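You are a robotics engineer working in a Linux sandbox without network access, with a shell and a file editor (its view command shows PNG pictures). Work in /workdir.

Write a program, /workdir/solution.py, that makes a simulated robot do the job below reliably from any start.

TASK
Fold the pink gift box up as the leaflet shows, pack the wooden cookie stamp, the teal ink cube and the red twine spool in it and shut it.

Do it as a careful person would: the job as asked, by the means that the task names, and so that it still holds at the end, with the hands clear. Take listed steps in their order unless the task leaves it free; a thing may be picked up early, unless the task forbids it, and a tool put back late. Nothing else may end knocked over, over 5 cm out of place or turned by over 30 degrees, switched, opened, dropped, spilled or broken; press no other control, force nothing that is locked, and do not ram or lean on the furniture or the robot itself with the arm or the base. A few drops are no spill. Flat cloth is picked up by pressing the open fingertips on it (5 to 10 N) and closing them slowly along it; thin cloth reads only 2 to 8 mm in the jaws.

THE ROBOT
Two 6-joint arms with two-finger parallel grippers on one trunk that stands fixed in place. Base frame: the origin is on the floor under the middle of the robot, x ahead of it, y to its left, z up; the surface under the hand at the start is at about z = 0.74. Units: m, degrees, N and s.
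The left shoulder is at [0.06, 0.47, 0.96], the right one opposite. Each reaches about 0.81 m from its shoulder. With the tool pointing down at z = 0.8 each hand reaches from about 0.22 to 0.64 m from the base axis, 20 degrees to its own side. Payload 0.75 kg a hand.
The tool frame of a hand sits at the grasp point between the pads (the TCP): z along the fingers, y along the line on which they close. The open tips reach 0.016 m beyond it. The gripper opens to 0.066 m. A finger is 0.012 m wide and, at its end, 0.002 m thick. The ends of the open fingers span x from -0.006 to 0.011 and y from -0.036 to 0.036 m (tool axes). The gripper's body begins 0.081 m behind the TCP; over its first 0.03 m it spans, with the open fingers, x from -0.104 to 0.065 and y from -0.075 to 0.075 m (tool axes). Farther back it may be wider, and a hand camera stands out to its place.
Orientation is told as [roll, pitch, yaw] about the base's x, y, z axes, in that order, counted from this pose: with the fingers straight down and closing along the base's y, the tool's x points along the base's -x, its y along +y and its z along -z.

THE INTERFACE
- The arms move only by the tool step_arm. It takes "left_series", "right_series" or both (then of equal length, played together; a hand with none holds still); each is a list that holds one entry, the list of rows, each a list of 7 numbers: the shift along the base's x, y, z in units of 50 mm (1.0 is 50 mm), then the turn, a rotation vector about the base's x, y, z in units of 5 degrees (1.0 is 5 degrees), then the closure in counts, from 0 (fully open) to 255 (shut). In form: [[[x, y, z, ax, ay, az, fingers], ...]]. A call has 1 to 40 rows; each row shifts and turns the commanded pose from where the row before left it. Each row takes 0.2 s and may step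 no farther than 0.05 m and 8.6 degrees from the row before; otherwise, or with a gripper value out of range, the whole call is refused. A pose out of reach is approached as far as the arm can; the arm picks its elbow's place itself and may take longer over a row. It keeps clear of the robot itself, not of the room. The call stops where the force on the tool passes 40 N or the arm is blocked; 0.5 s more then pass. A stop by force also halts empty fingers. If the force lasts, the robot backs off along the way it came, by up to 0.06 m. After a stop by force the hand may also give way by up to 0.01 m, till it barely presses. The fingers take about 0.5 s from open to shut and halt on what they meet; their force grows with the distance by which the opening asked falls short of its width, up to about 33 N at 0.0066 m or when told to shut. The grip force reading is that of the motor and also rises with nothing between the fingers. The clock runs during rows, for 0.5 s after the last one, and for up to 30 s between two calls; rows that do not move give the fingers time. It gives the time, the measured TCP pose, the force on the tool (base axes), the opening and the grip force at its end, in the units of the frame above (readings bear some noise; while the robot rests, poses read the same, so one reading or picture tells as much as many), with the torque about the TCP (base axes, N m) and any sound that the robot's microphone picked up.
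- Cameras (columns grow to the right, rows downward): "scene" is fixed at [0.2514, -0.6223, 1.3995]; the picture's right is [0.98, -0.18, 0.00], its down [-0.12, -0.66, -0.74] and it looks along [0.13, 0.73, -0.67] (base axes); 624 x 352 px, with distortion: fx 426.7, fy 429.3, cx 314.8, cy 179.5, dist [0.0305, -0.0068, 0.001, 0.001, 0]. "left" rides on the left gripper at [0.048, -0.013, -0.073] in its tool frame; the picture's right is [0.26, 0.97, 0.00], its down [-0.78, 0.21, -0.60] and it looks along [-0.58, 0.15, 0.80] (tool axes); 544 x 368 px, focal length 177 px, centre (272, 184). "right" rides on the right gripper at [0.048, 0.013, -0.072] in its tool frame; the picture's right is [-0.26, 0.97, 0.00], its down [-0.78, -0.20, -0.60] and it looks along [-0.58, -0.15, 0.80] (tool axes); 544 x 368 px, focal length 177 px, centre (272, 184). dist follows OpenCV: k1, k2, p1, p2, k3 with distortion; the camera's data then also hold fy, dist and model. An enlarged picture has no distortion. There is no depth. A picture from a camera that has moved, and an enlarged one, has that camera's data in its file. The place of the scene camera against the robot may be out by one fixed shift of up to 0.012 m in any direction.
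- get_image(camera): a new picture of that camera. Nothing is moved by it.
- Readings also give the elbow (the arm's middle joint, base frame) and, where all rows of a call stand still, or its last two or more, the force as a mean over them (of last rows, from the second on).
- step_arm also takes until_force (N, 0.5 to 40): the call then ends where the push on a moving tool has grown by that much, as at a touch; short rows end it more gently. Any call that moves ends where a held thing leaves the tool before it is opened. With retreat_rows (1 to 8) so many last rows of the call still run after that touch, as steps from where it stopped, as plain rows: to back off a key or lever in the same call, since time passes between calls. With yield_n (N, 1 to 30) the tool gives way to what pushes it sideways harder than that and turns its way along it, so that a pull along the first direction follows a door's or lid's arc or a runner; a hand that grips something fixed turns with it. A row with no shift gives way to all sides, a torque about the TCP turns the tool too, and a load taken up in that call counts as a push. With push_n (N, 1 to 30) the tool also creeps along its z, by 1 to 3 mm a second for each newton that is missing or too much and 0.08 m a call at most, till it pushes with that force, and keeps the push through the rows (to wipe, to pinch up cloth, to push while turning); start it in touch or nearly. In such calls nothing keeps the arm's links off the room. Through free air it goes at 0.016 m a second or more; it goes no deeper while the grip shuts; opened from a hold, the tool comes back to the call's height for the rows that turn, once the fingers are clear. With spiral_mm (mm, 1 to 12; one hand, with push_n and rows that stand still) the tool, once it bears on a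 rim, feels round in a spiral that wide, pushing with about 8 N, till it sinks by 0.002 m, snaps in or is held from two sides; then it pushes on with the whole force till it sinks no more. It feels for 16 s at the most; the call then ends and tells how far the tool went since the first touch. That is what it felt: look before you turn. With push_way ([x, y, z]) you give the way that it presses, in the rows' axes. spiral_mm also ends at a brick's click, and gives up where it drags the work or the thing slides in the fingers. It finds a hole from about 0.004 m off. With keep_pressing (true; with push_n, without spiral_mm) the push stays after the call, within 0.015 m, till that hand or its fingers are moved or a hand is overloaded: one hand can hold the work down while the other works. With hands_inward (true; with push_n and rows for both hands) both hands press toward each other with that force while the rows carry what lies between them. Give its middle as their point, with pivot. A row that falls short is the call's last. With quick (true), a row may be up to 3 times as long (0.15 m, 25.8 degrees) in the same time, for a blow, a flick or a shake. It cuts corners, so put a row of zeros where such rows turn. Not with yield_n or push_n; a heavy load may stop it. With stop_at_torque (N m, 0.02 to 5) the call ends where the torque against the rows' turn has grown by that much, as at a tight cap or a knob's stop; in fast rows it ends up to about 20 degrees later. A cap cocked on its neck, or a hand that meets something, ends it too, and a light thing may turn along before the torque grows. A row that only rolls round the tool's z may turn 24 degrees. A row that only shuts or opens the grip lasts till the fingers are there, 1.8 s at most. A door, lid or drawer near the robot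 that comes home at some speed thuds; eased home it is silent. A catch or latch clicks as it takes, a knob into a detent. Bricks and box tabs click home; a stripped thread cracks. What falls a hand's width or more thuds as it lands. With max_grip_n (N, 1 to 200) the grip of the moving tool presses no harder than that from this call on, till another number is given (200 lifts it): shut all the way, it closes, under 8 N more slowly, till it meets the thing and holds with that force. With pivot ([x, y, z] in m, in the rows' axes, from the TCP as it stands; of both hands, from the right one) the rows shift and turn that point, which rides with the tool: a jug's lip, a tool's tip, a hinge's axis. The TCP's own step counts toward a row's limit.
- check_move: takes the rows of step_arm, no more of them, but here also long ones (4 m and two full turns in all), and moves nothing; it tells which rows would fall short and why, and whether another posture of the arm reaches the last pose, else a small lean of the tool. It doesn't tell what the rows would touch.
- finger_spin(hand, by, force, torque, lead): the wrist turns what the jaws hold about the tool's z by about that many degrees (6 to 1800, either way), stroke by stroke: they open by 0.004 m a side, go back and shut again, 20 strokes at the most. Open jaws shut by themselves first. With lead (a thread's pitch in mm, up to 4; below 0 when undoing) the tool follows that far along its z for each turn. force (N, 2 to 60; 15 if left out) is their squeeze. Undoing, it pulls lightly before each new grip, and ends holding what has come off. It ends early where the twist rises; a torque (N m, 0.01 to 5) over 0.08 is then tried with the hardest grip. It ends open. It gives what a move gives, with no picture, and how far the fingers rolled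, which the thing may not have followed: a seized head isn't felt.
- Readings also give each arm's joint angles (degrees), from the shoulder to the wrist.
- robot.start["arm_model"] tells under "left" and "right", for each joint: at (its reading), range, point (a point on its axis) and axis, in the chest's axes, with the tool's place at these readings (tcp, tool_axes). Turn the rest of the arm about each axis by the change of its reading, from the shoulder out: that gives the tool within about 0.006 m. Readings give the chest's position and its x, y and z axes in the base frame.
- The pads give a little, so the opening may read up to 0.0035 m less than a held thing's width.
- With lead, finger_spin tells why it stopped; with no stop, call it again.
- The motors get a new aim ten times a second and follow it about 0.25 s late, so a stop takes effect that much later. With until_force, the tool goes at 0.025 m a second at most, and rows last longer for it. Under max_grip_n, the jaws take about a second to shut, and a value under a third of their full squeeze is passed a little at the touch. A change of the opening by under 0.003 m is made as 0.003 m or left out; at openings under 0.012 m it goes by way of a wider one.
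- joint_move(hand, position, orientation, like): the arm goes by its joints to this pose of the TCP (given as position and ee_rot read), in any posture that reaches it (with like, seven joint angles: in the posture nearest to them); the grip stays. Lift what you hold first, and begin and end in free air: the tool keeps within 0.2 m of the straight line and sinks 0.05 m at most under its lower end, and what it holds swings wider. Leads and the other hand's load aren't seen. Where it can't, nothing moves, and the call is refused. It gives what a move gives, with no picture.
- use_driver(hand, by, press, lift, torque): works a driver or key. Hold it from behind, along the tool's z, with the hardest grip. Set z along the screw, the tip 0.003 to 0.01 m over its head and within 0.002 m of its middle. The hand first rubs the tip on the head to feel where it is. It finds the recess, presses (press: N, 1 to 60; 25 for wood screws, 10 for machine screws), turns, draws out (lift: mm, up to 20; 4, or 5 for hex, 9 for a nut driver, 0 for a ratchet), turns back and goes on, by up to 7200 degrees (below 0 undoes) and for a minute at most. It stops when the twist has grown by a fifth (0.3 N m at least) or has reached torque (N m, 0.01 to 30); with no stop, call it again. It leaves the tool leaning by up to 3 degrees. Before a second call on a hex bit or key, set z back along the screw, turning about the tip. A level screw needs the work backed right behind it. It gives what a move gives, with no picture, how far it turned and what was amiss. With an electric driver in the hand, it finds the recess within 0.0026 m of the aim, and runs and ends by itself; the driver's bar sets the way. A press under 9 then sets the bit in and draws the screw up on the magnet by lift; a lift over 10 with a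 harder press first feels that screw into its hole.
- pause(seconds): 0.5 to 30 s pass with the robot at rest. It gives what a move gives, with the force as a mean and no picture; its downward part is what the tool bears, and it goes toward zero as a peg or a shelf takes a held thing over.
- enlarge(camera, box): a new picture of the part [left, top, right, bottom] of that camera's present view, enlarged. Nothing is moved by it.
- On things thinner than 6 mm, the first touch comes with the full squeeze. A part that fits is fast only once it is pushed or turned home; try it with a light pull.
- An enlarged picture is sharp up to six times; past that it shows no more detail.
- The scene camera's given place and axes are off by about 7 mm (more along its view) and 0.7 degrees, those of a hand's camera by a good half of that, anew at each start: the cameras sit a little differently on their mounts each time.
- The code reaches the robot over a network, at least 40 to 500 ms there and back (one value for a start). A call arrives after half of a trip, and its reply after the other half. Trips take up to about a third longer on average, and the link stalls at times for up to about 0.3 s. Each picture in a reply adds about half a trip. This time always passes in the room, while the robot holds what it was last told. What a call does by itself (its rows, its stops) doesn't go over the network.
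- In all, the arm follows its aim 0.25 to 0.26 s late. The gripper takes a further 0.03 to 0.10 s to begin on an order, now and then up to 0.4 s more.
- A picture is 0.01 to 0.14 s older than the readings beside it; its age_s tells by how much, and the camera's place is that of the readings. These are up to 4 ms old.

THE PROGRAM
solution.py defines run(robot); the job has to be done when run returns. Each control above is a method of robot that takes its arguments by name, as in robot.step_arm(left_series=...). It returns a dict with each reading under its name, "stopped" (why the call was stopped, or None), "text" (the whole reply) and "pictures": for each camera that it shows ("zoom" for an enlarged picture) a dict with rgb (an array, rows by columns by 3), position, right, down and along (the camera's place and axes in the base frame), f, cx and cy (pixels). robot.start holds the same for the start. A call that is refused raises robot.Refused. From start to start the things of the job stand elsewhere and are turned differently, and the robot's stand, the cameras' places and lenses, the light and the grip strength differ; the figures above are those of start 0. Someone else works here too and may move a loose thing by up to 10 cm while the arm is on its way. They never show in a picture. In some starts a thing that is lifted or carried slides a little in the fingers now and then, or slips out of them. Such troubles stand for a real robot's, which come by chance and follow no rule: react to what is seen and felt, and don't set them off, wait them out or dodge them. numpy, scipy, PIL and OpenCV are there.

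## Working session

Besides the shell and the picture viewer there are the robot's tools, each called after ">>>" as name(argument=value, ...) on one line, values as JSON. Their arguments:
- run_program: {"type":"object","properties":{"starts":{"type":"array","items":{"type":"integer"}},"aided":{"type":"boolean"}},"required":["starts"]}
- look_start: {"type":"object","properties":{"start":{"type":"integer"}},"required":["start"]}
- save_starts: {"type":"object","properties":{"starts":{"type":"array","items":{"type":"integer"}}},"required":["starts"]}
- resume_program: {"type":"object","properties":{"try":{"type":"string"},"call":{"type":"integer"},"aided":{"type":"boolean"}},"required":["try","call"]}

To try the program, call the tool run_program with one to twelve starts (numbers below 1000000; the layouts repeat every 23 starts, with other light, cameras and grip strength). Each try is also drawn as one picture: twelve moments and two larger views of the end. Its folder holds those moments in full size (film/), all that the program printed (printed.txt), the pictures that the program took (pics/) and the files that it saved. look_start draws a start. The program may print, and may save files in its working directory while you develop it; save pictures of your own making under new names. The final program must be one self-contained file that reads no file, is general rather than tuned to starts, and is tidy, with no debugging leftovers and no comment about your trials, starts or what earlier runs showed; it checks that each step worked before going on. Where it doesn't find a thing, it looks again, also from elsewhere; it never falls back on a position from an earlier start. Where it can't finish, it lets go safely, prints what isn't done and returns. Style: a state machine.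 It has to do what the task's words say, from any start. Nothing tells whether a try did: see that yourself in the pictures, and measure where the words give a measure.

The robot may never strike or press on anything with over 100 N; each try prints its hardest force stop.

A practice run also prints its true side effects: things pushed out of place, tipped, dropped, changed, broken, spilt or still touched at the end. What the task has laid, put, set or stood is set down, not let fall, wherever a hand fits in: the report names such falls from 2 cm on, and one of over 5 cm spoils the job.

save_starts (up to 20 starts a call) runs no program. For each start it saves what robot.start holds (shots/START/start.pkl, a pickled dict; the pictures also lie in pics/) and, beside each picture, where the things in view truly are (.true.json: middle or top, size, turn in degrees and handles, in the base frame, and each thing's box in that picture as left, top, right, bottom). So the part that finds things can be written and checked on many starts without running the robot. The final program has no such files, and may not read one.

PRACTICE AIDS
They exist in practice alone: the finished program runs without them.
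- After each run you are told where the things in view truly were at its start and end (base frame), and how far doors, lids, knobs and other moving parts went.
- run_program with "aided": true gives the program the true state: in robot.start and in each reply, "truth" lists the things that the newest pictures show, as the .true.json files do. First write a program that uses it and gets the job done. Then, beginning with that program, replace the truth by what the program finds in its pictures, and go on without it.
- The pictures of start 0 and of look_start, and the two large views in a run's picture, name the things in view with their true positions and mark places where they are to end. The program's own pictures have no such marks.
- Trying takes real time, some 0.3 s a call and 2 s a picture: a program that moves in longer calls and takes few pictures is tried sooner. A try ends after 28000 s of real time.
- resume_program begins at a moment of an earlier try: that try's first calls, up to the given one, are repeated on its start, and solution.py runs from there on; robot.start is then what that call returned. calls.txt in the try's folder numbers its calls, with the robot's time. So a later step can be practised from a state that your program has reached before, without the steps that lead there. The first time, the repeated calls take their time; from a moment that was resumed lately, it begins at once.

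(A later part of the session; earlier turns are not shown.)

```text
truly, at the end (base frame, m): pink gift box middle [0.351, 0.239, 0.741], turned -151.0 degrees; wooden cookie stamp middle [0.409, -0.237, 0.753], turned -63.0 degrees; pink gift box inside top [0.353, 0.235, 0.743], turned -151.0 degrees; teal ink cube middle [0.476, -0.203, 0.753], turned -63.0 degrees; red twine spool middle [0.543, -0.169, 0.753], turned -63.0 degrees; pink gift box right lid wing middle [0.304, 0.107, 0.858], turned to 1.3 degrees (shut 90.0, open 0.0); pink gift box tuck flap middle [0.407, 0.138, 0.939], turned to 0.3 degrees (shut 90.0, open 0.0); pink gift box lid middle [0.396, 0.158, 0.857], turned to 1.0 degrees (shut 90.0, open 0.0); pink gift box right back ear middle [0.283, 0.123, 0.77], turned to -1.0 degrees (shut 90.0, open 0.0); pink gift box right outer wall middle [0.242, 0.178, 0.742], turned to 0.0 degrees (shut 90.0, open 0.0); pink gift box right wall top middle [0.211, 0.161, 0.742], turned to -0.2 degrees (shut 90.0, open 0.0); pink gift box right inner wall middle [0.181, 0.145, 0.742], turned to 0.1 degrees (shut 90.0, open 0.0); pink gift box back wall middle [0.384, 0.179, 0.772], turned to 73.4 degrees (shut 90.0, open 0.0); pink gift box right front ear middle [0.207, 0.258, 0.754], turned to 1.2 degrees (shut 90.0, open 0.0); pink gift box left lid wing middle [0.489, 0.208, 0.858], turned to -2.9 degrees (shut 90.0, open 0.0); pink gift box front wall middle [0.308, 0.316, 0.754], turned to 22.6 degrees (shut 90.0, open 0.0)
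truly, parts that move: pink gift box right back ear turns from 90 (shut) to 0 (open) degrees: 0 at the start, -1 to 0.1 on the way, -1 at the end; pink gift box back wall turns from 90 (shut) to 0 (open) degrees: -0 at the start, -0 to 87 on the way, 73.4 at the end; pink gift box right lid wing turns from 90 (shut) to 0 (open) degrees: 0 at the start, 0 to 1.3 on the way, 1.3 at the end; pink gift box right outer wall turns from 90 (shut) to 0 (open) degrees: -0 at the start, -0 to 0.6 on the way, 0 at the end; pink gift box lid turns from 90 (shut) to 0 (open) degrees: -0 at the start, -0 to 4.1 on the way, 1 at the end; pink gift box right wall top turns from 90 (shut) to 0 (open) degrees: 0 at the start, -0.2 to 0 on the way, -0.2 at the end; pink gift box right inner wall turns from 90 (shut) to 0 (open) degrees: 0 at the start, 0 to 0.3 on the way, 0.1 at the end; pink gift box left back ear turns from 90 (shut) to 0 (open) degrees: 0 at the start, -0.9 to 0.7 on the way, -0.9 at the end
erect_front: a hand fell short of its way
recovering: a hand fell short of its way
erect_front: a hand fell short of its way
recovering: a hand fell short of its way
erect_front: a hand fell short of its way
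recovering: a hand fell short of its way
erect_front: a hand fell short of its way
Not done: the step erect_front and those after it.
[207 415s] end, real 419s

start 36: the program ran to its end; ended at 1727 s after 773 calls; force stops 0; side effects: none; picture: runs/088_start36/film.png
truly, at the start (base frame, m): pink gift box middle [0.37, 0.134, 0.741], turned -61.0 degrees; wooden cookie stamp middle [0.403, -0.183, 0.753], turned -64.0 degrees; pink gift box inside top [0.373, 0.136, 0.743], turned -61.0 degrees; teal ink cube middle [0.471, -0.15, 0.753], turned -64.0 degrees; red twine spool middle [0.538, -0.118, 0.753], turned -64.0 degrees; pink gift box back wall middle [0.449, 0.179, 0.741], turned to -0.0 degrees (shut 90.0, open 0.0); pink gift box left back ear middle [0.391, 0.279, 0.741], turned to 0.0 degrees (shut 90.0, open 0.0); pink gift box left outer wall middle [0.309, 0.243, 0.741], turned to -0.0 degrees (shut 90.0, open 0.0); pink gift box lid middle [0.526, 0.222, 0.741], turned to -0.0 degrees (shut 90.0, open 0.0); pink gift box left lid wing middle [0.475, 0.314, 0.741], turned to 0.0 degrees (shut 90.0, open 0.0); narrow kit tray middle [0.471, -0.15, 0.745], turned -64.0 degrees; pink gift box left wall top middle [0.292, 0.274, 0.741], turned to 0.0 degrees (shut 90.0, open 0.0); pink gift box right back ear middle [0.504, 0.077, 0.741], turned to 0.0 degrees (shut 90.0, open 0.0); pink gift box front wall middle [0.291, 0.09, 0.741], turned to 0.0 degrees (shut 90.0, open 0.0); pink gift box left inner wall middle [0.275, 0.304, 0.741], turned to 0.0 degrees (shut 90.0, open 0.0); pink gift box right outer wall middle [0.431, 0.025, 0.741], turned to -0.0 degrees (shut 90.0, open 0.0)
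truly, at the end (base frame, m): pink gift box right wall top middle [0.391, 0.304, 0.805], turned to 80.1 degrees (shut 90.0, open 0.0); pink gift box right lid wing middle [0.388, 0.291, 0.779], turned to 103.2 degrees (shut 90.0, open 0.0); pink gift box right outer wall middle [0.391, 0.307, 0.773], turned to 89.6 degrees (shut 90.0, open 0.0); pink gift box right inner wall middle [0.39, 0.3, 0.775], turned to 99.1 degrees (shut 90.0, open 0.0); pink gift box lid middle [0.376, 0.215, 0.802], turned to 91.5 degrees (shut 90.0, open 0.0); pink gift box back wall middle [0.319, 0.224, 0.773], turned to 90.8 degrees (shut 90.0, open 0.0); pink gift box front wall middle [0.435, 0.206, 0.773], turned to 89.3 degrees (shut 90.0, open 0.0); pink gift box left wall top middle [0.363, 0.126, 0.805], turned to 80.5 degrees (shut 90.0, open 0.0); narrow kit tray middle [0.48, -0.143, 0.745], turned -61.0 degrees; pink gift box left inner wall middle [0.364, 0.13, 0.775], turned to 98.7 degrees (shut 90.0, open 0.0); pink gift box left outer wall middle [0.363, 0.123, 0.773], turned to 89.6 degrees (shut 90.0, open 0.0)
truly, parts that move: pink gift box back wall turns from 90 (shut) to 0 (open) degrees: -0 at the start, -0 to 91.2 on the way, 90.8 at the end; pink gift box left back ear turns from 90 (shut) to 0 (open) degrees: 0 at the start, -2.4 to 162.7 on the way, 89.5 at the end; pink gift box left outer wall turns from 90 (shut) to 0 (open) degrees: -0 at the start, -2.8 to 90.5 on the way, 89.6 at the end; pink gift box lid turns from 90 (shut) to 0 (open) degrees: -0 at the start, -1.4 to 91.5 on the way, 91.5 at the end; pink gift box left lid wing turns from 90 (shut) to 0 (open) degrees: 0 at the start, -20.7 to 172 on the way, 103.3 at the end; pink gift box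 left wall top turns from 90 (shut) to 0 (open) degrees: 0 at the start, -0.1 to 99 on the way, 80.5 at the end; pink gift box right back ear turns from 90 (shut) to 0 (open) degrees: 0 at the start, -2.4 to 158.3 on the way, 89.5 at the end; pink gift box front wall turns from 90 (shut) to 0 (open) degrees: 0 at the start, 0 to 153.2 on the way, 89.3 at the end
fault: transfer
fault: transfer
The box is packed and shut.
[773 1726s] end, real 1931s

start 38: the program ran to its end; ended at 1646 s after 774 calls; force stops 0; side effects: kit twine was dropped, not set down; red twine spool was let fall 6 cm into its place; picture: runs/088_start38/film.png
truly, at the start (base frame, m): pink gift box middle [0.334, 0.184, 0.741], turned -103.0 degrees; wooden cookie stamp middle [0.543, -0.127, 0.753], turned 92.0 degrees; pink gift box inside top [0.338, 0.183, 0.743], turned -103.0 degrees; teal ink cube middle [0.468, -0.129, 0.753], turned 92.0 degrees; red twine spool middle [0.393, -0.131, 0.753], turned 92.0 degrees; pink gift box right inner wall middle [0.292, -0.005, 0.741], turned to 0.0 degrees (shut 90.0, open 0.0); pink gift box right wall top middle [0.299, 0.028, 0.741], turned to 0.0 degrees (shut 90.0, open 0.0); narrow kit tray middle [0.468, -0.129, 0.745], turned 92.0 degrees; pink gift box right outer wall middle [0.307, 0.062, 0.741], turned to -0.0 degrees (shut 90.0, open 0.0); pink gift box right back ear middle [0.396, 0.051, 0.741], turned to 0.0 degrees (shut 90.0, open 0.0); pink gift box right lid wing middle [0.487, 0.042, 0.741], turned to 0.0 degrees (shut 90.0, open 0.0); pink gift box right front ear middle [0.222, 0.09, 0.741], turned to -0.0 degrees (shut 90.0, open 0.0); pink gift box front wall middle [0.246, 0.204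, 0.741], turned to 0.0 degrees (shut 90.0, open 0.0); pink gift box back wall middle [0.423, 0.164, 0.741], turned to -0.0 degrees (shut 90.0, open 0.0); pink gift box left outer wall middle [0.362, 0.306, 0.741], turned to -0.0 degrees (shut 90.0, open 0.0); pink gift box left front ear middle [0.273, 0.317, 0.741], turned to -0.0 degrees (shut 90.0, open 0.0)
truly, at the end (base frame, m): pink gift box middle [0.369, 0.22, 0.741], turned 83.0 degrees; pink gift box right wall top middle [0.38, 0.31, 0.805], turned to 84.1 degrees (shut 90.0, open 0.0); pink gift box right outer wall middle [0.381, 0.313, 0.773], turned to 89.6 degrees (shut 90.0, open 0.0); pink gift box right inner wall middle [0.38, 0.306, 0.774], turned to 95.3 degrees (shut 90.0, open 0.0); pink gift box lid middle [0.368, 0.221, 0.802], turned to 91.4 degrees (shut 90.0, open 0.0); pink gift box back wall middle [0.311, 0.228, 0.773], turned to 90.9 degrees (shut 90.0, open 0.0); pink gift box front wall middle [0.428, 0.213, 0.773], turned to 89.3 degrees (shut 90.0, open 0.0); pink gift box left wall top middle [0.357, 0.131, 0.805], turned to 90.2 degrees (shut 90.0, open 0.0); pink gift box left lid wing middle [0.358, 0.144, 0.779], turned to 102.2 degrees (shut 90.0, open 0.0); pink gift box left outer wall middle [0.357, 0.128, 0.773], turned to 89.6 degrees (shut 90.0, open 0.0); narrow kit tray middle [0.468, -0.129, 0.745], turned 92.0 degrees
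truly, parts that move: pink gift box right inner wall turns from 90 (shut) to 0 (open) degrees: 0 at the start, 0 to 113.5 on the way, 95.3 at the end; pink gift box right wall top turns from 90 (shut) to 0 (open) degrees: 0 at the start, -0.3 to 99.5 on the way, 84.1 at the end; pink gift box right outer wall turns from 90 (shut) to 0 (open) degrees: -0 at the start, -0.1 to 90.4 on the way, 89.6 at the end; pink gift box right back ear turns from 90 (shut) to 0 (open) degrees: 0 at the start, -1.5 to 160.3 on the way, 89.5 at the end; pink gift box right lid wing turns from 90 (shut) to 0 (open) degrees: 0 at the start, 0 to 172 on the way, 103.3 at the end; pink gift box right front ear turns from 90 (shut) to 0 (open) degrees: -0 at the start, -47 to 144.4 on the way, 89.5 at the end; pink gift box front wall turns from 90 (shut) to 0 (open) degrees: 0 at the start, 0 to 153.1 on the way, 89.3 at the end; pink gift box back wall turns from 90 (shut) to 0 (open) degrees: -0 at the start, -0.1 to 91.2 on the way, 90.9 at the end
erect_front: a hand fell short of its way
fault: transfer
The box is packed and shut.
[773 1645s] end, real 1886s

start 39: the program ran to its end; ended at 1524 s after 678 calls; force stops 0; side effects: kit ink was dropped, not set down; teal ink cube was let fall 5 cm into its place; picture: runs/088_start39/film.png
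truly, at the start (base frame, m): pink gift box middle [0.382, 0.183, 0.741], turned -91.0 degrees; wooden cookie stamp middle [0.462, -0.18, 0.753], turned 105.0 degrees; pink gift box inside top [0.386, 0.183, 0.743], turned -91.0 degrees; teal ink cube middle [0.389, -0.199, 0.753], turned 105.0 degrees; red twine spool middle [0.317, -0.219, 0.753], turned 105.0 degrees; pink gift box right front ear middle [0.292, 0.068, 0.741], turned to -0.0 degrees (shut 90.0, open 0.0); pink gift box front wall middle [0.292, 0.184, 0.741], turned to 0.0 degrees (shut 90.0, open 0.0); pink gift box right outer wall middle [0.381, 0.058, 0.741], turned to -0.0 degrees (shut 90.0, open 0.0); narrow kit tray middle [0.389, -0.199, 0.745], turned 105.0 degrees; pink gift box right wall top middle [0.38, 0.023, 0.741], turned to 0.0 degrees (shut 90.0, open 0.0); pink gift box right inner wall middle [0.38, -0.011, 0.741], turned to 0.0 degrees (shut 90.0, open 0.0); pink gift box right back ear middle [0.47, 0.066, 0.741], turned to 0.0 degrees (shut 90.0, open 0.0); pink gift box back wall middle [0.473, 0.182, 0.741], turned to -0.0 degrees (shut 90.0, open 0.0); pink gift box left front ear middle [0.294, 0.3, 0.741], turned to -0.0 degrees (shut 90.0, open 0.0); pink gift box left outer wall middle [0.383, 0.308, 0.741], turned to -0.0 degrees (shut 90.0, open 0.0); pink gift box left back ear middle [0.472, 0.298, 0.741], turned to 0.0 degrees (shut 90.0, open 0.0)
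truly, at the end (base frame, m): pink gift box right wall top middle [0.375, 0.315, 0.805], turned to 80.9 degrees (shut 90.0, open 0.0); pink gift box right lid wing middle [0.372, 0.302, 0.779], turned to 103.3 degrees (shut 90.0, open 0.0); pink gift box right outer wall middle [0.376, 0.318, 0.773], turned to 89.6 degrees (shut 90.0, open 0.0); pink gift box right inner wall middle [0.375, 0.311, 0.775], turned to 98.3 degrees (shut 90.0, open 0.0); pink gift box lid middle [0.362, 0.226, 0.802], turned to 91.4 degrees (shut 90.0, open 0.0); pink gift box back wall middle [0.305, 0.234, 0.773], turned to 90.9 degrees (shut 90.0, open 0.0); narrow kit tray middle [0.389, -0.2, 0.745], turned 105.0 degrees; pink gift box front wall middle [0.422, 0.218, 0.773], turned to 89.4 degrees (shut 90.0, open 0.0); pink gift box left wall top middle [0.351, 0.136, 0.805], turned to 81.8 degrees (shut 90.0, open 0.0); pink gift box left inner wall middle [0.351, 0.14, 0.774], turned to 97.5 degrees (shut 90.0, open 0.0); pink gift box left outer wall middle [0.35, 0.133, 0.773], turned to 89.6 degrees (shut 90.0, open 0.0)
truly, parts that move: pink gift box right front ear turns from 90 (shut) to 0 (open) degrees: -0 at the start, -51.7 to 146.9 on the way, 89.5 at the end; pink gift box front wall turns from 90 (shut) to 0 (open) degrees: 0 at the start, 0 to 154.4 on the way, 89.4 at the end; pink gift box right outer wall turns from 90 (shut) to 0 (open) degrees: -0 at the start, -0.2 to 90.4 on the way, 89.6 at the end; pink gift box right wall top turns from 90 (shut) to 0 (open) degrees: 0 at the start, -0.3 to 99.6 on the way, 80.9 at the end; pink gift box right inner wall turns from 90 (shut) to 0 (open) degrees: 0 at the start, 0 to 104.8 on the way, 98.3 at the end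; pink gift box right back ear turns from 90 (shut) to 0 (open) degrees: 0 at the start, -2.8 to 151.5 on the way, 89.5 at the end; pink gift box back wall turns from 90 (shut) to 0 (open) degrees: -0 at the start, -0 to 91.2 on the way, 90.9 at the end; pink gift box left front ear turns from 90 (shut) to 0 (open) degrees: -0 at the start, -51.7 to 137.6 on the way, 89.5 at the end
erect_front: a hand fell short of its way
fault: transfer
The box is packed and shut.
[677 1524s] end, real 1751s

start 42: the program ran to its end; ended at 1330 s after 673 calls; force stops 0; side effects: none; picture: runs/088_start42/film.png
truly, at the start (base frame, m): pink gift box middle [0.345, 0.252, 0.741], turned -66.0 degrees; wooden cookie stamp middle [0.499, -0.162, 0.753], turned 89.0 degrees; pink gift box inside top [0.348, 0.253, 0.743], turned -66.0 degrees; teal ink cube middle [0.424, -0.161, 0.753], turned 89.0 degrees; red twine spool middle [0.349, -0.16, 0.753], turned 89.0 degrees; pink gift box back wall middle [0.427, 0.289, 0.741], turned to -0.0 degrees (shut 90.0, open 0.0); pink gift box right outer wall middle [0.395, 0.138, 0.741], turned to -0.0 degrees (shut 90.0, open 0.0); pink gift box right back ear middle [0.473, 0.182, 0.741], turned to 0.0 degrees (shut 90.0, open 0.0); pink gift box right wall top middle [0.41, 0.106, 0.741], turned to 0.0 degrees (shut 90.0, open 0.0); pink gift box front wall middle [0.262, 0.215, 0.741], turned to 0.0 degrees (shut 90.0, open 0.0); pink gift box right front ear middle [0.31, 0.109, 0.741], turned to -0.0 degrees (shut 90.0, open 0.0); pink gift box right inner wall middle [0.424, 0.074, 0.741], turned to 0.0 degrees (shut 90.0, open 0.0); pink gift box lid middle [0.508, 0.325, 0.741], turned to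 -0.0 degrees (shut 90.0, open 0.0); pink gift box right lid wing middle [0.552, 0.229, 0.741], turned to 0.0 degrees (shut 90.0, open 0.0); narrow kit tray middle [0.424, -0.161, 0.745], turned 89.0 degrees; pink gift box left back ear middle [0.379, 0.394, 0.741], turned to 0.0 degrees (shut 90.0, open 0.0)
truly, at the end (base frame, m): pink gift box middle [0.358, 0.223, 0.741], turned 83.0 degrees; wooden cookie stamp middle [0.363, -0.056, 0.749], turned 90.0 degrees; pink gift box inside top [0.354, 0.224, 0.743], turned 83.0 degrees; teal ink cube middle [0.329, 0.2, 0.752], turned 82.0 degrees; red twine spool middle [0.333, 0.258, 0.752], turned 20.0 degrees; pink gift box right lid wing middle [0.312, 0.335, 0.863], turned to 0.2 degrees (shut 90.0, open 0.0); pink gift box tuck flap middle [0.299, 0.231, 0.947], turned to 1.0 degrees (shut 90.0, open 0.0); pink gift box lid middle [0.299, 0.231, 0.862], turned to 0.1 degrees (shut 90.0, open 0.0); pink gift box right wall top middle [0.369, 0.313, 0.805], turned to 88.9 degrees (shut 90.0, open 0.0); pink gift box right back ear middle [0.337, 0.317, 0.772], turned to 89.5 degrees (shut 90.0, open 0.0); pink gift box right outer wall middle [0.37, 0.316, 0.773], turned to 89.6 degrees (shut 90.0, open 0.0); pink gift box right inner wall middle [0.369, 0.309, 0.774], turned to 90.5 degrees (shut 90.0, open 0.0); pink gift box back wall middle [0.299, 0.23, 0.773], turned to 89.6 degrees (shut 90.0, open 0.0); pink gift box left lid wing middle [0.284, 0.126, 0.863], turned to -2.6 degrees (shut 90.0, open 0.0); pink gift box front wall middle [0.417, 0.216, 0.773], turned to 89.3 degrees (shut 90.0, open 0.0); narrow kit tray middle [0.424, -0.161, 0.745], turned 89.0 degrees
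truly, parts that move: pink gift box back wall turns from 90 (shut) to 0 (open) degrees: -0 at the start, -0 to 89.6 on the way, 89.6 at the end; pink gift box right outer wall turns from 90 (shut) to 0 (open) degrees: -0 at the start, -0 to 90.5 on the way, 89.6 at the end; pink gift box right back ear turns from 90 (shut) to 0 (open) degrees: 0 at the start, -2.1 to 152.7 on the way, 89.5 at the end; pink gift box right wall top turns from 90 (shut) to 0 (open) degrees: 0 at the start, -0.3 to 99.7 on the way, 88.9 at the end; pink gift box front wall turns from 90 (shut) to 0 (open) degrees: 0 at the start, 0 to 154.8 on the way, 89.3 at the end; pink gift box right front ear turns from 90 (shut) to 0 (open) degrees: -0 at the start, -52.9 to 141 on the way, 89.5 at the end; pink gift box right inner wall turns from 90 (shut) to 0 (open) degrees: 0 at the start, 0 to 109.4 on the way, 90.5 at the end; pink gift box lid turns from 90 (shut) to 0 (open) degrees: -0 at the start, -0.3 to 8.3 on the way, 0.1 at the end
fault: transfer
stow_item: a hand fell short of its way
stow_item: a hand fell short of its way
stow_item: a hand fell short of its way
stow_item: a hand fell short of its way
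stow_item: a hand fell short of its way
Not done: the step stow_item and those after it.
[673 1330s] end, real 1479s

start 47: the program ran to its end; ended at 2541 s after 1057 calls; force stops 0; side effects: kit ink was dropped, not set down; teal ink cube was let fall 7 cm into its place; picture: runs/088_start47/film.png
truly, at the start (base frame, m): pink gift box middle [0.297, 0.128, 0.741], turned -98.0 degrees; wooden cookie stamp middle [0.381, -0.301, 0.753], turned 43.0 degrees; pink gift box inside top [0.301, 0.127, 0.743], turned -98.0 degrees; teal ink cube middle [0.329, -0.246, 0.753], turned 43.0 degrees; red twine spool middle [0.278, -0.192, 0.753], turned 43.0 degrees; pink gift box right outer wall middle [0.28, 0.004, 0.741], turned to -0.0 degrees (shut 90.0, open 0.0); pink gift box front wall middle [0.208, 0.14, 0.741], turned to 0.0 degrees (shut 90.0, open 0.0); pink gift box right front ear middle [0.193, 0.025, 0.741], turned to -0.0 degrees (shut 90.0, open 0.0); pink gift box right wall top middle [0.275, -0.031, 0.741], turned to 0.0 degrees (shut 90.0, open 0.0); pink gift box back wall middle [0.387, 0.115, 0.741], turned to -0.0 degrees (shut 90.0, open 0.0); pink gift box right back ear middle [0.37, 0.0, 0.741], turned to 0.0 degrees (shut 90.0, open 0.0); narrow kit tray middle [0.329, -0.246, 0.745], turned 43.0 degrees; pink gift box right inner wall middle [0.27, -0.065, 0.741], turned to 0.0 degrees (shut 90.0, open 0.0); pink gift box left outer wall middle [0.315, 0.251, 0.741], turned to -0.0 degrees (shut 90.0, open 0.0); pink gift box left front ear middle [0.225, 0.255, 0.741], turned to -0.0 degrees (shut 90.0, open 0.0); pink gift box left back ear middle [0.402, 0.23, 0.741], turned to 0.0 degrees (shut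 90.0, open 0.0)
truly, at the end (base frame, m): pink gift box middle [0.368, 0.221, 0.741], turned 82.0 degrees; wooden cookie stamp middle [0.381, -0.301, 0.753], turned 43.0 degrees; pink gift box inside top [0.364, 0.222, 0.743], turned 82.0 degrees; teal ink cube middle [0.369, 0.018, 0.749], turned -173.0 degrees; red twine spool middle [0.278, -0.192, 0.753], turned 43.0 degrees; pink gift box right lid wing middle [0.325, 0.334, 0.863], turned to 1.3 degrees (shut 90.0, open 0.0); pink gift box tuck flap middle [0.309, 0.23, 0.947], turned to 0.2 degrees (shut 90.0, open 0.0); pink gift box lid middle [0.309, 0.23, 0.862], turned to -0.3 degrees (shut 90.0, open 0.0); pink gift box right wall top middle [0.381, 0.31, 0.805], turned to 80.2 degrees (shut 90.0, open 0.0); pink gift box right back ear middle [0.349, 0.315, 0.772], turned to 89.5 degrees (shut 90.0, open 0.0); pink gift box right inner wall middle [0.381, 0.307, 0.775], turned to 99.1 degrees (shut 90.0, open 0.0); narrow kit tray middle [0.329, -0.246, 0.745], turned 43.0 degrees; pink gift box back wall middle [0.31, 0.23, 0.773], turned to 89.8 degrees (shut 90.0, open 0.0); pink gift box left lid wing middle [0.293, 0.126, 0.863], turned to -2.6 degrees (shut 90.0, open 0.0); pink gift box front wall middle [0.427, 0.212, 0.773], turned to 89.7 degrees (shut 90.0, open 0.0); pink gift box left wall top middle [0.355, 0.132, 0.805], turned to 80.2 degrees (shut 90.0, open 0.0)
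truly, parts that move: pink gift box right outer wall turns from 90 (shut) to 0 (open) degrees: -0 at the start, -0 to 90.4 on the way, 89.6 at the end; pink gift box front wall turns from 90 (shut) to 0 (open) degrees: 0 at the start, 0 to 152.6 on the way, 89.7 at the end; pink gift box right front ear turns from 90 (shut) to 0 (open) degrees: -0 at the start, -45 to 151.1 on the way, 89.5 at the end; pink gift box right wall top turns from 90 (shut) to 0 (open) degrees: 0 at the start, -0.3 to 99.7 on the way, 80.2 at the end; pink gift box back wall turns from 90 (shut) to 0 (open) degrees: -0 at the start, -0 to 89.8 on the way, 89.8 at the end; pink gift box right back ear turns from 90 (shut) to 0 (open) degrees: 0 at the start, -0.6 to 156.8 on the way, 89.5 at the end; pink gift box right inner wall turns from 90 (shut) to 0 (open) degrees: 0 at the start, 0 to 108.4 on the way, 99.1 at the end; pink gift box left outer wall turns from 90 (shut) to 0 (open) degrees: -0 at the start, -0 to 90.5 on the way, 89.6 at the end
erect_front: a hand fell short of its way
next_item: the teal ink cube is not to be seen
next_item: the teal ink cube is not to be seen
next_item: the teal ink cube is not to be seen
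next_item: the teal ink cube is not to be seen
next_item: the teal ink cube is not to be seen
next_item: the teal ink cube is not to be seen
Not done: the step next_item and those after it.
[1056 2541s] end, real 2257s

start 50: the program ran to its end; ended at 1366 s after 690 calls; force stops 0; side effects: none; picture: runs/088_start50/film.png
truly, at the start (base frame, m): pink gift box middle [0.305, 0.045, 0.741], turned -90.0 degrees; wooden cookie stamp middle [0.425, -0.234, 0.753], turned 170.0 degrees; pink gift box inside top [0.309, 0.045, 0.743], turned -90.0 degrees; teal ink cube middle [0.413, -0.308, 0.753], turned 170.0 degrees; red twine spool middle [0.4, -0.382, 0.753], turned 170.0 degrees; pink gift box back wall middle [0.395, 0.045, 0.741], turned to -0.0 degrees (shut 90.0, open 0.0); pink gift box right back ear middle [0.394, -0.072, 0.741], turned to 0.0 degrees (shut 90.0, open 0.0); pink gift box right outer wall middle [0.305, -0.08, 0.741], turned to -0.0 degrees (shut 90.0, open 0.0); pink gift box lid middle [0.484, 0.044, 0.741], turned to -0.0 degrees (shut 90.0, open 0.0); pink gift box left back ear middle [0.394, 0.161, 0.741], turned to 0.0 degrees (shut 90.0, open 0.0); pink gift box front wall middle [0.214, 0.045, 0.741], turned to 0.0 degrees (shut 90.0, open 0.0); pink gift box left outer wall middle [0.305, 0.17, 0.741], turned to -0.0 degrees (shut 90.0, open 0.0); pink gift box right wall top middle [0.304, -0.115, 0.741], turned to 0.0 degrees (shut 90.0, open 0.0); pink gift box right lid wing middle [0.485, -0.061, 0.741], turned to 0.0 degrees (shut 90.0, open 0.0); pink gift box right front ear middle [0.215, -0.071, 0.741], turned to -0.0 degrees (shut 90.0, open 0.0); pink gift box left lid wing middle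 [0.485, 0.15, 0.741], turned to 0.0 degrees (shut 90.0, open 0.0)
truly, at the end (base frame, m): pink gift box right wall top middle [0.392, 0.307, 0.805], turned to 80.9 degrees (shut 90.0, open 0.0); pink gift box right lid wing middle [0.389, 0.294, 0.779], turned to 103.3 degrees (shut 90.0, open 0.0); pink gift box right outer wall middle [0.393, 0.31, 0.773], turned to 89.6 degrees (shut 90.0, open 0.0); pink gift box right inner wall middle [0.391, 0.303, 0.775], turned to 98.4 degrees (shut 90.0, open 0.0); pink gift box lid middle [0.377, 0.218, 0.802], turned to 91.5 degrees (shut 90.0, open 0.0); narrow kit tray middle [0.412, -0.308, 0.745], turned 170.0 degrees; pink gift box back wall middle [0.32, 0.227, 0.773], turned to 90.8 degrees (shut 90.0, open 0.0); pink gift box front wall middle [0.437, 0.209, 0.773], turned to 89.4 degrees (shut 90.0, open 0.0); pink gift box left wall top middle [0.364, 0.129, 0.805], turned to 81.2 degrees (shut 90.0, open 0.0); pink gift box left inner wall middle [0.364, 0.133, 0.775], turned to 98.1 degrees (shut 90.0, open 0.0); pink gift box left outer wall middle [0.363, 0.126, 0.773], turned to 89.6 degrees (shut 90.0, open 0.0)
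truly, parts that move: pink gift box back wall turns from 90 (shut) to 0 (open) degrees: -0 at the start, -0 to 91.2 on the way, 90.8 at the end; pink gift box right back ear turns from 90 (shut) to 0 (open) degrees: 0 at the start, -0.3 to 155.1 on the way, 89.5 at the end; pink gift box right outer wall turns from 90 (shut) to 0 (open) degrees: -0 at the start, -0.8 to 90.5 on the way, 89.6 at the end; pink gift box lid turns from 90 (shut) to 0 (open) degrees: -0 at the start, -1.7 to 91.5 on the way, 91.5 at the end; pink gift box left back ear turns from 90 (shut) to 0 (open) degrees: 0 at the start, -0.6 to 161.8 on the way, 89.5 at the end; pink gift box front wall turns from 90 (shut) to 0 (open) degrees: 0 at the start, 0 to 153.1 on the way, 89.4 at the end; pink gift box left outer wall turns from 90 (shut) to 0 (open) degrees: -0 at the start, -2.3 to 90.5 on the way, 89.6 at the end; pink gift box right wall top turns from 90 (shut) to 0 (open) degrees: 0 at the start, -0.3 to 99.6 on the way, 80.9 at the end
The box is packed and shut.
[690 1365s] end, real 1612s

start 51: the program ran to its end; ended at 1464 s after 728 calls; force stops 0; side effects: none; picture: runs/088_start51/film.png
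truly, at the start (base frame, m): pink gift box middle [0.431, 0.269, 0.741], turned -88.0 degrees; wooden cookie stamp middle [0.358, -0.082, 0.753], turned -109.0 degrees; pink gift box inside top [0.435, 0.27, 0.743], turned -88.0 degrees; teal ink cube middle [0.429, -0.106, 0.753], turned -109.0 degrees; red twine spool middle [0.5, -0.13, 0.753], turned -109.0 degrees; narrow kit tray middle [0.429, -0.106, 0.745], turned -109.0 degrees; pink gift box right inner wall middle [0.438, 0.075, 0.741], turned to 0.0 degrees (shut 90.0, open 0.0); pink gift box front wall middle [0.341, 0.266, 0.741], turned to 0.0 degrees (shut 90.0, open 0.0); pink gift box right wall top middle [0.437, 0.11, 0.741], turned to 0.0 degrees (shut 90.0, open 0.0); pink gift box right front ear middle [0.346, 0.15, 0.741], turned to -0.0 degrees (shut 90.0, open 0.0); pink gift box right outer wall middle [0.436, 0.145, 0.741], turned to -0.0 degrees (shut 90.0, open 0.0); pink gift box left front ear middle [0.338, 0.382, 0.741], turned to -0.0 degrees (shut 90.0, open 0.0); pink gift box left outer wall middle [0.426, 0.394, 0.741], turned to -0.0 degrees (shut 90.0, open 0.0); pink gift box back wall middle [0.522, 0.273, 0.741], turned to -0.0 degrees (shut 90.0, open 0.0); pink gift box right back ear middle [0.525, 0.157, 0.741], turned to 0.0 degrees (shut 90.0, open 0.0); pink gift box left wall top middle [0.425, 0.429, 0.741], turned to 0.0 degrees (shut 90.0, open 0.0)
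truly, at the end (base frame, m): pink gift box right wall top middle [0.361, 0.312, 0.805], turned to 81.0 degrees (shut 90.0, open 0.0); pink gift box right lid wing middle [0.359, 0.299, 0.779], turned to 103.2 degrees (shut 90.0, open 0.0); pink gift box right outer wall middle [0.362, 0.315, 0.773], turned to 89.6 degrees (shut 90.0, open 0.0); pink gift box right inner wall middle [0.361, 0.308, 0.775], turned to 98.3 degrees (shut 90.0, open 0.0); pink gift box lid middle [0.349, 0.223, 0.802], turned to 91.5 degrees (shut 90.0, open 0.0); pink gift box back wall middle [0.292, 0.23, 0.773], turned to 90.8 degrees (shut 90.0, open 0.0); pink gift box tuck flap middle [0.406, 0.215, 0.772], turned to 88.1 degrees (shut 90.0, open 0.0); pink gift box front wall middle [0.409, 0.215, 0.773], turned to 89.4 degrees (shut 90.0, open 0.0); pink gift box left wall top middle [0.339, 0.133, 0.805], turned to 80.8 degrees (shut 90.0, open 0.0); narrow kit tray middle [0.428, -0.106, 0.745], turned -109.0 degrees; pink gift box left inner wall middle [0.339, 0.137, 0.775], turned to 98.5 degrees (shut 90.0, open 0.0)
truly, parts that move: pink gift box right inner wall turns from 90 (shut) to 0 (open) degrees: 0 at the start, 0 to 111.1 on the way, 98.3 at the end; pink gift box front wall turns from 90 (shut) to 0 (open) degrees: 0 at the start, 0 to 153.5 on the way, 89.4 at the end; pink gift box right wall top turns from 90 (shut) to 0 (open) degrees: 0 at the start, -0.3 to 99.6 on the way, 81 at the end; pink gift box right front ear turns from 90 (shut) to 0 (open) degrees: -0 at the start, -48.5 to 147.9 on the way, 89.5 at the end; pink gift box right outer wall turns from 90 (shut) to 0 (open) degrees: -0 at the start, -0 to 90.4 on the way, 89.6 at the end; pink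 gift box left front ear turns from 90 (shut) to 0 (open) degrees: -0 at the start, -48.5 to 139.1 on the way, 89.5 at the end; pink gift box left outer wall turns from 90 (shut) to 0 (open) degrees: -0 at the start, -1.3 to 90.4 on the way, 89.6 at the end; pink gift box back wall turns from 90 (shut) to 0 (open) degrees: -0 at the start, -0 to 91.2 on the way, 90.8 at the end
The box is packed and shut.
[728 1463s] end, real 1712s

start 54: the program ran to its end; ended at 1618 s after 679 calls; force stops 0; side effects: none; picture: runs/088_start54/film.png
truly, at the start (base frame, m): pink gift box middle [0.331, -0.007, 0.741], turned -65.0 degrees; wooden cookie stamp middle [0.293, -0.263, 0.753], turned -124.0 degrees; pink gift box inside top [0.334, -0.005, 0.743], turned -65.0 degrees; teal ink cube middle [0.356, -0.305, 0.753], turned -124.0 degrees; red twine spool middle [0.418, -0.346, 0.753], turned -124.0 degrees; pink gift box front wall middle [0.249, -0.045, 0.741], turned to 0.0 degrees (shut 90.0, open 0.0); pink gift box left front ear middle [0.201, 0.061, 0.741], turned to -0.0 degrees (shut 90.0, open 0.0); pink gift box left outer wall middle [0.278, 0.107, 0.741], turned to -0.0 degrees (shut 90.0, open 0.0); pink gift box back wall middle [0.413, 0.032, 0.741], turned to -0.0 degrees (shut 90.0, open 0.0); pink gift box right front ear middle [0.299, -0.149, 0.741], turned to -0.0 degrees (shut 90.0, open 0.0); pink gift box right outer wall middle [0.383, -0.12, 0.741], turned to -0.0 degrees (shut 90.0, open 0.0); pink gift box left wall top middle [0.263, 0.138, 0.741], turned to 0.0 degrees (shut 90.0, open 0.0); pink gift box left back ear middle [0.362, 0.136, 0.741], turned to 0.0 degrees (shut 90.0, open 0.0); pink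 gift box right wall top middle [0.398, -0.151, 0.741], turned to 0.0 degrees (shut 90.0, open 0.0); pink gift box left inner wall middle [0.249, 0.17, 0.741], turned to 0.0 degrees (shut 90.0, open 0.0); pink gift box right back ear middle [0.46, -0.074, 0.741], turned to 0.0 degrees (shut 90.0, open 0.0)
truly, at the end (base frame, m): pink gift box right wall top middle [0.382, 0.31, 0.805], turned to 82.3 degrees (shut 90.0, open 0.0); pink gift box right lid wing middle [0.379, 0.297, 0.779], turned to 103.3 degrees (shut 90.0, open 0.0); pink gift box right outer wall middle [0.383, 0.313, 0.773], turned to 89.6 degrees (shut 90.0, open 0.0); pink gift box right inner wall middle [0.382, 0.306, 0.774], turned to 96.9 degrees (shut 90.0, open 0.0); narrow kit tray middle [0.355, -0.305, 0.745], turned -123.0 degrees; pink gift box lid middle [0.367, 0.221, 0.802], turned to 91.5 degrees (shut 90.0, open 0.0); pink gift box back wall middle [0.31, 0.23, 0.773], turned to 90.8 degrees (shut 90.0, open 0.0); pink gift box front wall middle [0.426, 0.211, 0.773], turned to 89.3 degrees (shut 90.0, open 0.0); pink gift box left wall top middle [0.353, 0.132, 0.805], turned to 83.5 degrees (shut 90.0, open 0.0); pink gift box left inner wall middle [0.354, 0.135, 0.774], turned to 95.8 degrees (shut 90.0, open 0.0); pink gift box left outer wall middle [0.353, 0.128, 0.773], turned to 89.6 degrees (shut 90.0, open 0.0)
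truly, parts that move: pink gift box front wall turns from 90 (shut) to 0 (open) degrees: 0 at the start, 0 to 153.2 on the way, 89.3 at the end; pink gift box left front ear turns from 90 (shut) to 0 (open) degrees: -0 at the start, -47.2 to 143.4 on the way, 89.5 at the end; pink gift box left outer wall turns from 90 (shut) to 0 (open) degrees: -0 at the start, -2.1 to 90.4 on the way, 89.6 at the end; pink gift box back wall turns from 90 (shut) to 0 (open) degrees: -0 at the start, -0 to 91.2 on the way, 90.8 at the end; pink gift box right front ear turns from 90 (shut) to 0 (open) degrees: -0 at the start, -47.2 to 146.9 on the way, 89.5 at the end; pink gift box right outer wall turns from 90 (shut) to 0 (open) degrees: -0 at the start, -0 to 90.5 on the way, 89.6 at the end; pink gift box left wall top turns from 90 (shut) to 0 (open) degrees: 0 at the start, 0 to 99.3 on the way, 83.5 at the end; pink gift box left back ear turns from 90 (shut) to 0 (open) degrees: 0 at the start, -1.3 to 153.9 on the way, 89.5 at the end
The box is packed and shut.
[679 1617s] end, real 1848s

start 56: the program ran to its end; ended at 1332 s after 690 calls; force stops 0; side effects: none; picture: runs/088_start56/film.png
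truly, at the start (base frame, m): pink gift box middle [0.348, 0.214, 0.741], turned -71.0 degrees; wooden cookie stamp middle [0.472, -0.227, 0.753], turned 97.0 degrees; pink gift box inside top [0.351, 0.216, 0.743], turned -71.0 degrees; teal ink cube middle [0.398, -0.236, 0.753], turned 97.0 degrees; red twine spool middle [0.323, -0.245, 0.753], turned 97.0 degrees; narrow kit tray middle [0.398, -0.236, 0.745], turned 97.0 degrees; pink gift box front wall middle [0.262, 0.185, 0.741], turned to 0.0 degrees (shut 90.0, open 0.0); pink gift box right front ear middle [0.301, 0.076, 0.741], turned to -0.0 degrees (shut 90.0, open 0.0); pink gift box right outer wall middle [0.388, 0.096, 0.741], turned to -0.0 degrees (shut 90.0, open 0.0); pink gift box right inner wall middle [0.41, 0.03, 0.741], turned to 0.0 degrees (shut 90.0, open 0.0); pink gift box right wall top middle [0.399, 0.063, 0.741], turned to 0.0 degrees (shut 90.0, open 0.0); pink gift box back wall middle [0.434, 0.243, 0.741], turned to -0.0 degrees (shut 90.0, open 0.0); pink gift box right back ear middle [0.47, 0.133, 0.741], turned to 0.0 degrees (shut 90.0, open 0.0); pink gift box left front ear middle [0.226, 0.296, 0.741], turned to -0.0 degrees (shut 90.0, open 0.0); pink gift box left outer wall middle [0.307, 0.333, 0.741], turned to -0.0 degrees (shut 90.0, open 0.0); pink gift box left wall top middle [0.296, 0.366, 0.741], turned to 0.0 degrees (shut 90.0, open 0.0)
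truly, at the end (base frame, m): pink gift box right wall top middle [0.373, 0.311, 0.805], turned to 82.7 degrees (shut 90.0, open 0.0); pink gift box right outer wall middle [0.374, 0.314, 0.773], turned to 89.6 degrees (shut 90.0, open 0.0); pink gift box right lid wing middle [0.371, 0.297, 0.779], turned to 103.3 degrees (shut 90.0, open 0.0); pink gift box right inner wall middle [0.373, 0.307, 0.774], turned to 97.1 degrees (shut 90.0, open 0.0); pink gift box lid middle [0.362, 0.221, 0.802], turned to 91.4 degrees (shut 90.0, open 0.0); narrow kit tray middle [0.398, -0.235, 0.745], turned 97.0 degrees; pink gift box back wall middle [0.304, 0.228, 0.773], turned to 90.9 degrees (shut 90.0, open 0.0); pink gift box front wall middle [0.421, 0.214, 0.773], turned to 89.4 degrees (shut 90.0, open 0.0); pink gift box left wall top middle [0.351, 0.132, 0.805], turned to 81.0 degrees (shut 90.0, open 0.0); pink gift box left inner wall middle [0.352, 0.136, 0.775], turned to 98.3 degrees (shut 90.0, open 0.0); pink gift box left outer wall middle [0.351, 0.129, 0.773], turned to 89.6 degrees (shut 90.0, open 0.0)
truly, parts that move: pink gift box front wall turns from 90 (shut) to 0 (open) degrees: 0 at the start, 0 to 154.2 on the way, 89.4 at the end; pink gift box right front ear turns from 90 (shut) to 0 (open) degrees: -0 at the start, -50.8 to 147.9 on the way, 89.5 at the end; pink gift box right outer wall turns from 90 (shut) to 0 (open) degrees: -0 at the start, -2.3 to 90.5 on the way, 89.6 at the end; pink gift box right inner wall turns from 90 (shut) to 0 (open) degrees: 0 at the start, 0 to 115.6 on the way, 97.1 at the end; pink gift box right wall top turns from 90 (shut) to 0 (open) degrees: 0 at the start, -0.3 to 99.5 on the way, 82.7 at the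 end; pink gift box back wall turns from 90 (shut) to 0 (open) degrees: -0 at the start, -0 to 91.2 on the way, 90.9 at the end; pink gift box right back ear turns from 90 (shut) to 0 (open) degrees: 0 at the start, -1.1 to 147.4 on the way, 89.5 at the end; pink gift box left front ear turns from 90 (shut) to 0 (open) degrees: -0 at the start, -50.8 to 136.9 on the way, 89.5 at the end
erect_front: a hand fell short of its way
The box is packed and shut.
[689 1331s] end, real 1545s
```

```bash
cd /workdir; for s in 25 34; do echo == $s; grep -n -A14 "erect_front" runs/088_start$s/trace.txt | cut -c1-330 | head -24; done; cat src/b_arm.py | sed -n '1,400p' | grep -n "STAND\|GUARD"; grep -n "STAND\|GUARD" src/a_geometry.py
```

```text
== 25
20:[185 359s] erect_front
21-  cost 11.8 right ['lid'] post 0.01 (d0.50 pitch38 slack21) other/rail@1:-24 stand/cam@0:5
22-  route right 23/28 other/fing64@0:-34
23-  [187] REACH row 5: the arm would meet the other arm; short by 0.003 m and 1.0 degrees)
24-  [188] REACH row 1: the arm would meet the other arm; short by 0.018 m and 4.0 degrees)
25:erect_front: a hand fell short of its way
26-  [191] REACH row 1: the arm would meet the other arm; short by 0.018 m and 1.0 degrees)
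27-recovering: a hand fell short of its way
28:[191 370s] erect_front
29-  cost 11.4 right ['lid'] post 0.01 (d0.50 pitch38 slack21) other/rail@1:-24 stand/cam@0:5
30-  route right 16/19 other/rail@0:-33
31-  [192] REACH row 1: the arm would meet the other arm; short by 0.011 m and 1.0 degrees)
32:erect_front: a hand fell short of its way
33-  [195] REACH row 1: the arm would meet the other arm; short by 0.012 m and 1.0 degrees)
34-recovering: a hand fell short of its way
35:[195 375s] erect_front
36-  cost 10.3 right ['lid'] post 0.01 (d0.50 pitch38 slack21) other/rail@1:-22 stand/cam@0:5
37-  route right 15/18 other/rail@0:-33
38-  [196] REACH row 1: the arm would meet the other arm; short by 0.014 m and 1.0 degrees)
39:erect_front: a hand fell short of its way
40-  [199] REACH row 1: the arm would meet the other arm; short by 0.012 m and 1.0 degrees)
41-recovering: a hand fell short of its way
42:[199 379s] erect_front
43-  cost 9.4 right ['lid'] post 0.01 (d0.50 pitch38 slack21) other/rail@1:-21 stand/cam@0:5
== 34
20:[176 367s] erect_front
21-  cost 12.2 right ['lid'] post 0.01 (d0.50 pitch39 slack21) other/rail@1:-25 stand/cam@0:12
22-  route right 24/29 other/fing64@0:-36
23-  [178] REACH row 5: the arm would meet the other arm; short by 0.01 m and 3.0 degrees)
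24:erect_front: a hand fell short of its way
25-  [181] REACH row 1: the arm would meet the other arm; short by 0.011 m and 1.0 degrees)
26-recovering: a hand fell short of its way
27:[181 378s] erect_front
28-  cost 9.8 right ['lid'] post 0.01 (d0.50 pitch39 slack21) other/rail@1:-21 stand/cam@0:12
29-  route right 18/23 other/rail@0:-32
30-  [183] REACH row 2: the arm would meet the other arm; short by 0.028 m and 4.0 degrees)
31:erect_front: a hand fell short of its way
32-  [186] REACH row 1: the arm would meet the other arm; short by 0.017 m and 1.0 degrees)
33-recovering: a hand fell short of its way
34:[186 385s] erect_front
35-  cost 9.1 right ['lid'] post 0.01 (d0.50 pitch39 slack21) other/rail@1:-20 stand/cam@0:12
36-  route right 5/10 other/rail@0:-32
37-  [187] REACH row 1: the arm would meet the other arm; short by 0.027 m and 5.0 degrees)
38:erect_front: a hand fell short of its way
39-  [190] REACH row 1: the arm would meet the other arm; short by 0.018 m and 1.0 degrees)
40-recovering: a hand fell short of its way
41:[190 390s] erect_front
42-  cost 8.5 right ['lid'] post 0.01 (d0.50 pitch39 slack21) other/rail@1:-19 stand/cam@0:12
43-  route right 5/10 other/rail@0:-33
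22:STAND = (0.15, 0.83)                       # front edge and top of the plate that the arms stand on
23:GUARD = 0.022                              # the arms refuse to come nearer to it
```

```bash
cd /workdir; sed -n '/^class Logged/,/^def [a-z_]*(/p' dev/dv.py | head -60; grep -n "^def " dev/dv.py
```

```text
class Logged:
    def __init__(s,robot): s.r=robot; s.start=robot.start; s.Refused=robot.Refused; s.log=[('start',{},robot.start)]; s.T={}; s.n=0; s.note(robot.start)
    def note(s,r):
        s.seen={SHORT(t['name']):t for t in r.get('truth',[])}; s.T.update(s.seen)
    def __getattr__(s,name):
        def f(**kw):
            r=getattr(s.r,name)(**kw); s.log.append((name,kw,r)); s.n+=1; s.note(r)
            if r.get('stopped'): print('  [%d]'%s.n,r['stopped'].split(';')[0].replace('stopped in ','')[:90])
            if 'out of reach' in r.get('text',''): print('  [%d] REACH'%s.n,r['text'].split('out of reach')[1].split('(')[1].split('\n')[0][:80])
            for k in r:
                if k=='heard' and type(s.r).__name__!='Fake': print('  [%d] SOUND'%s.n,k,r[k])
            return r
        return f
    def angles(s): return ' '.join('%s=%.1f'%(n,t['now']) for n,t in s.seen.items() if 'now' in t and abs(t['now'])>.25)+(' | box %s yaw %.0f tilt %s'%(s.seen['box']['centre'],s.seen['box']['yaw']+90,s.seen['box']['tilt']) if 'box' in s.seen else '')
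    def save(s): pickle.dump(s.log,open('log.pkl','wb'))
def zoom_at(B,sc,P,size):
22:def zoom_at(B,sc,P,size):
26:def pics(run,sel=None):
29:def lastrun(): return sorted(glob.glob('/workdir/runs/*'))[-1]
31:def checkpoint(name,R,B,**extra):
33:def tray_block(t): return (lying(*t['centre'][:2],np.radians(t['yaw'])),np.array([.05,.125,.024]))
34:def restore(name,robot):
43:def hand(box,p,az,tilt,roll=0):
46:def finger(T,gap,which=1):
49:def rel(box,arm): return apply(inverse(box),arm.pose[:3,3])*1e3
50:def cal_quick(R,B):
65:def true_box(R,place0,b0):
72:def tname(n): return {'tuck':'tuck_flap','base':'box'}.get(n) or n.replace('left ','L').replace('right ','R').replace('wing','lid_wing').replace('top','wall_top').replace(' ','_')
73:def truth(R,gauge=None):
84:def chain_of(n):
87:def gauge_of(R,place): return lying(*place)@inverse(truth(R).base)
88:def brief(R):
111:def _snap_call(self,name,**kw):
116:def _save(s):
120:def resume(run,n,robot):
127:def why(B,arm,course,carton,touched=()):
145:def _loud_choose(self,arm,courses,carton,touched=(),still=None):
150:def trace_steps(R,B,G,arm,stances,names,ref,speed=.04):
157:def load_log(d): return [l for f in sorted(glob.glob(d+'/log*.pkl')) for l in pickle.load(open(f,'rb'))]
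158:def real(robot): return type(robot).__name__!='Fake'
159:def rundir(r):
163:def _loud_route(self,arm,goal,gap,carton):
169:def transfer(body,arm,item,course):
```

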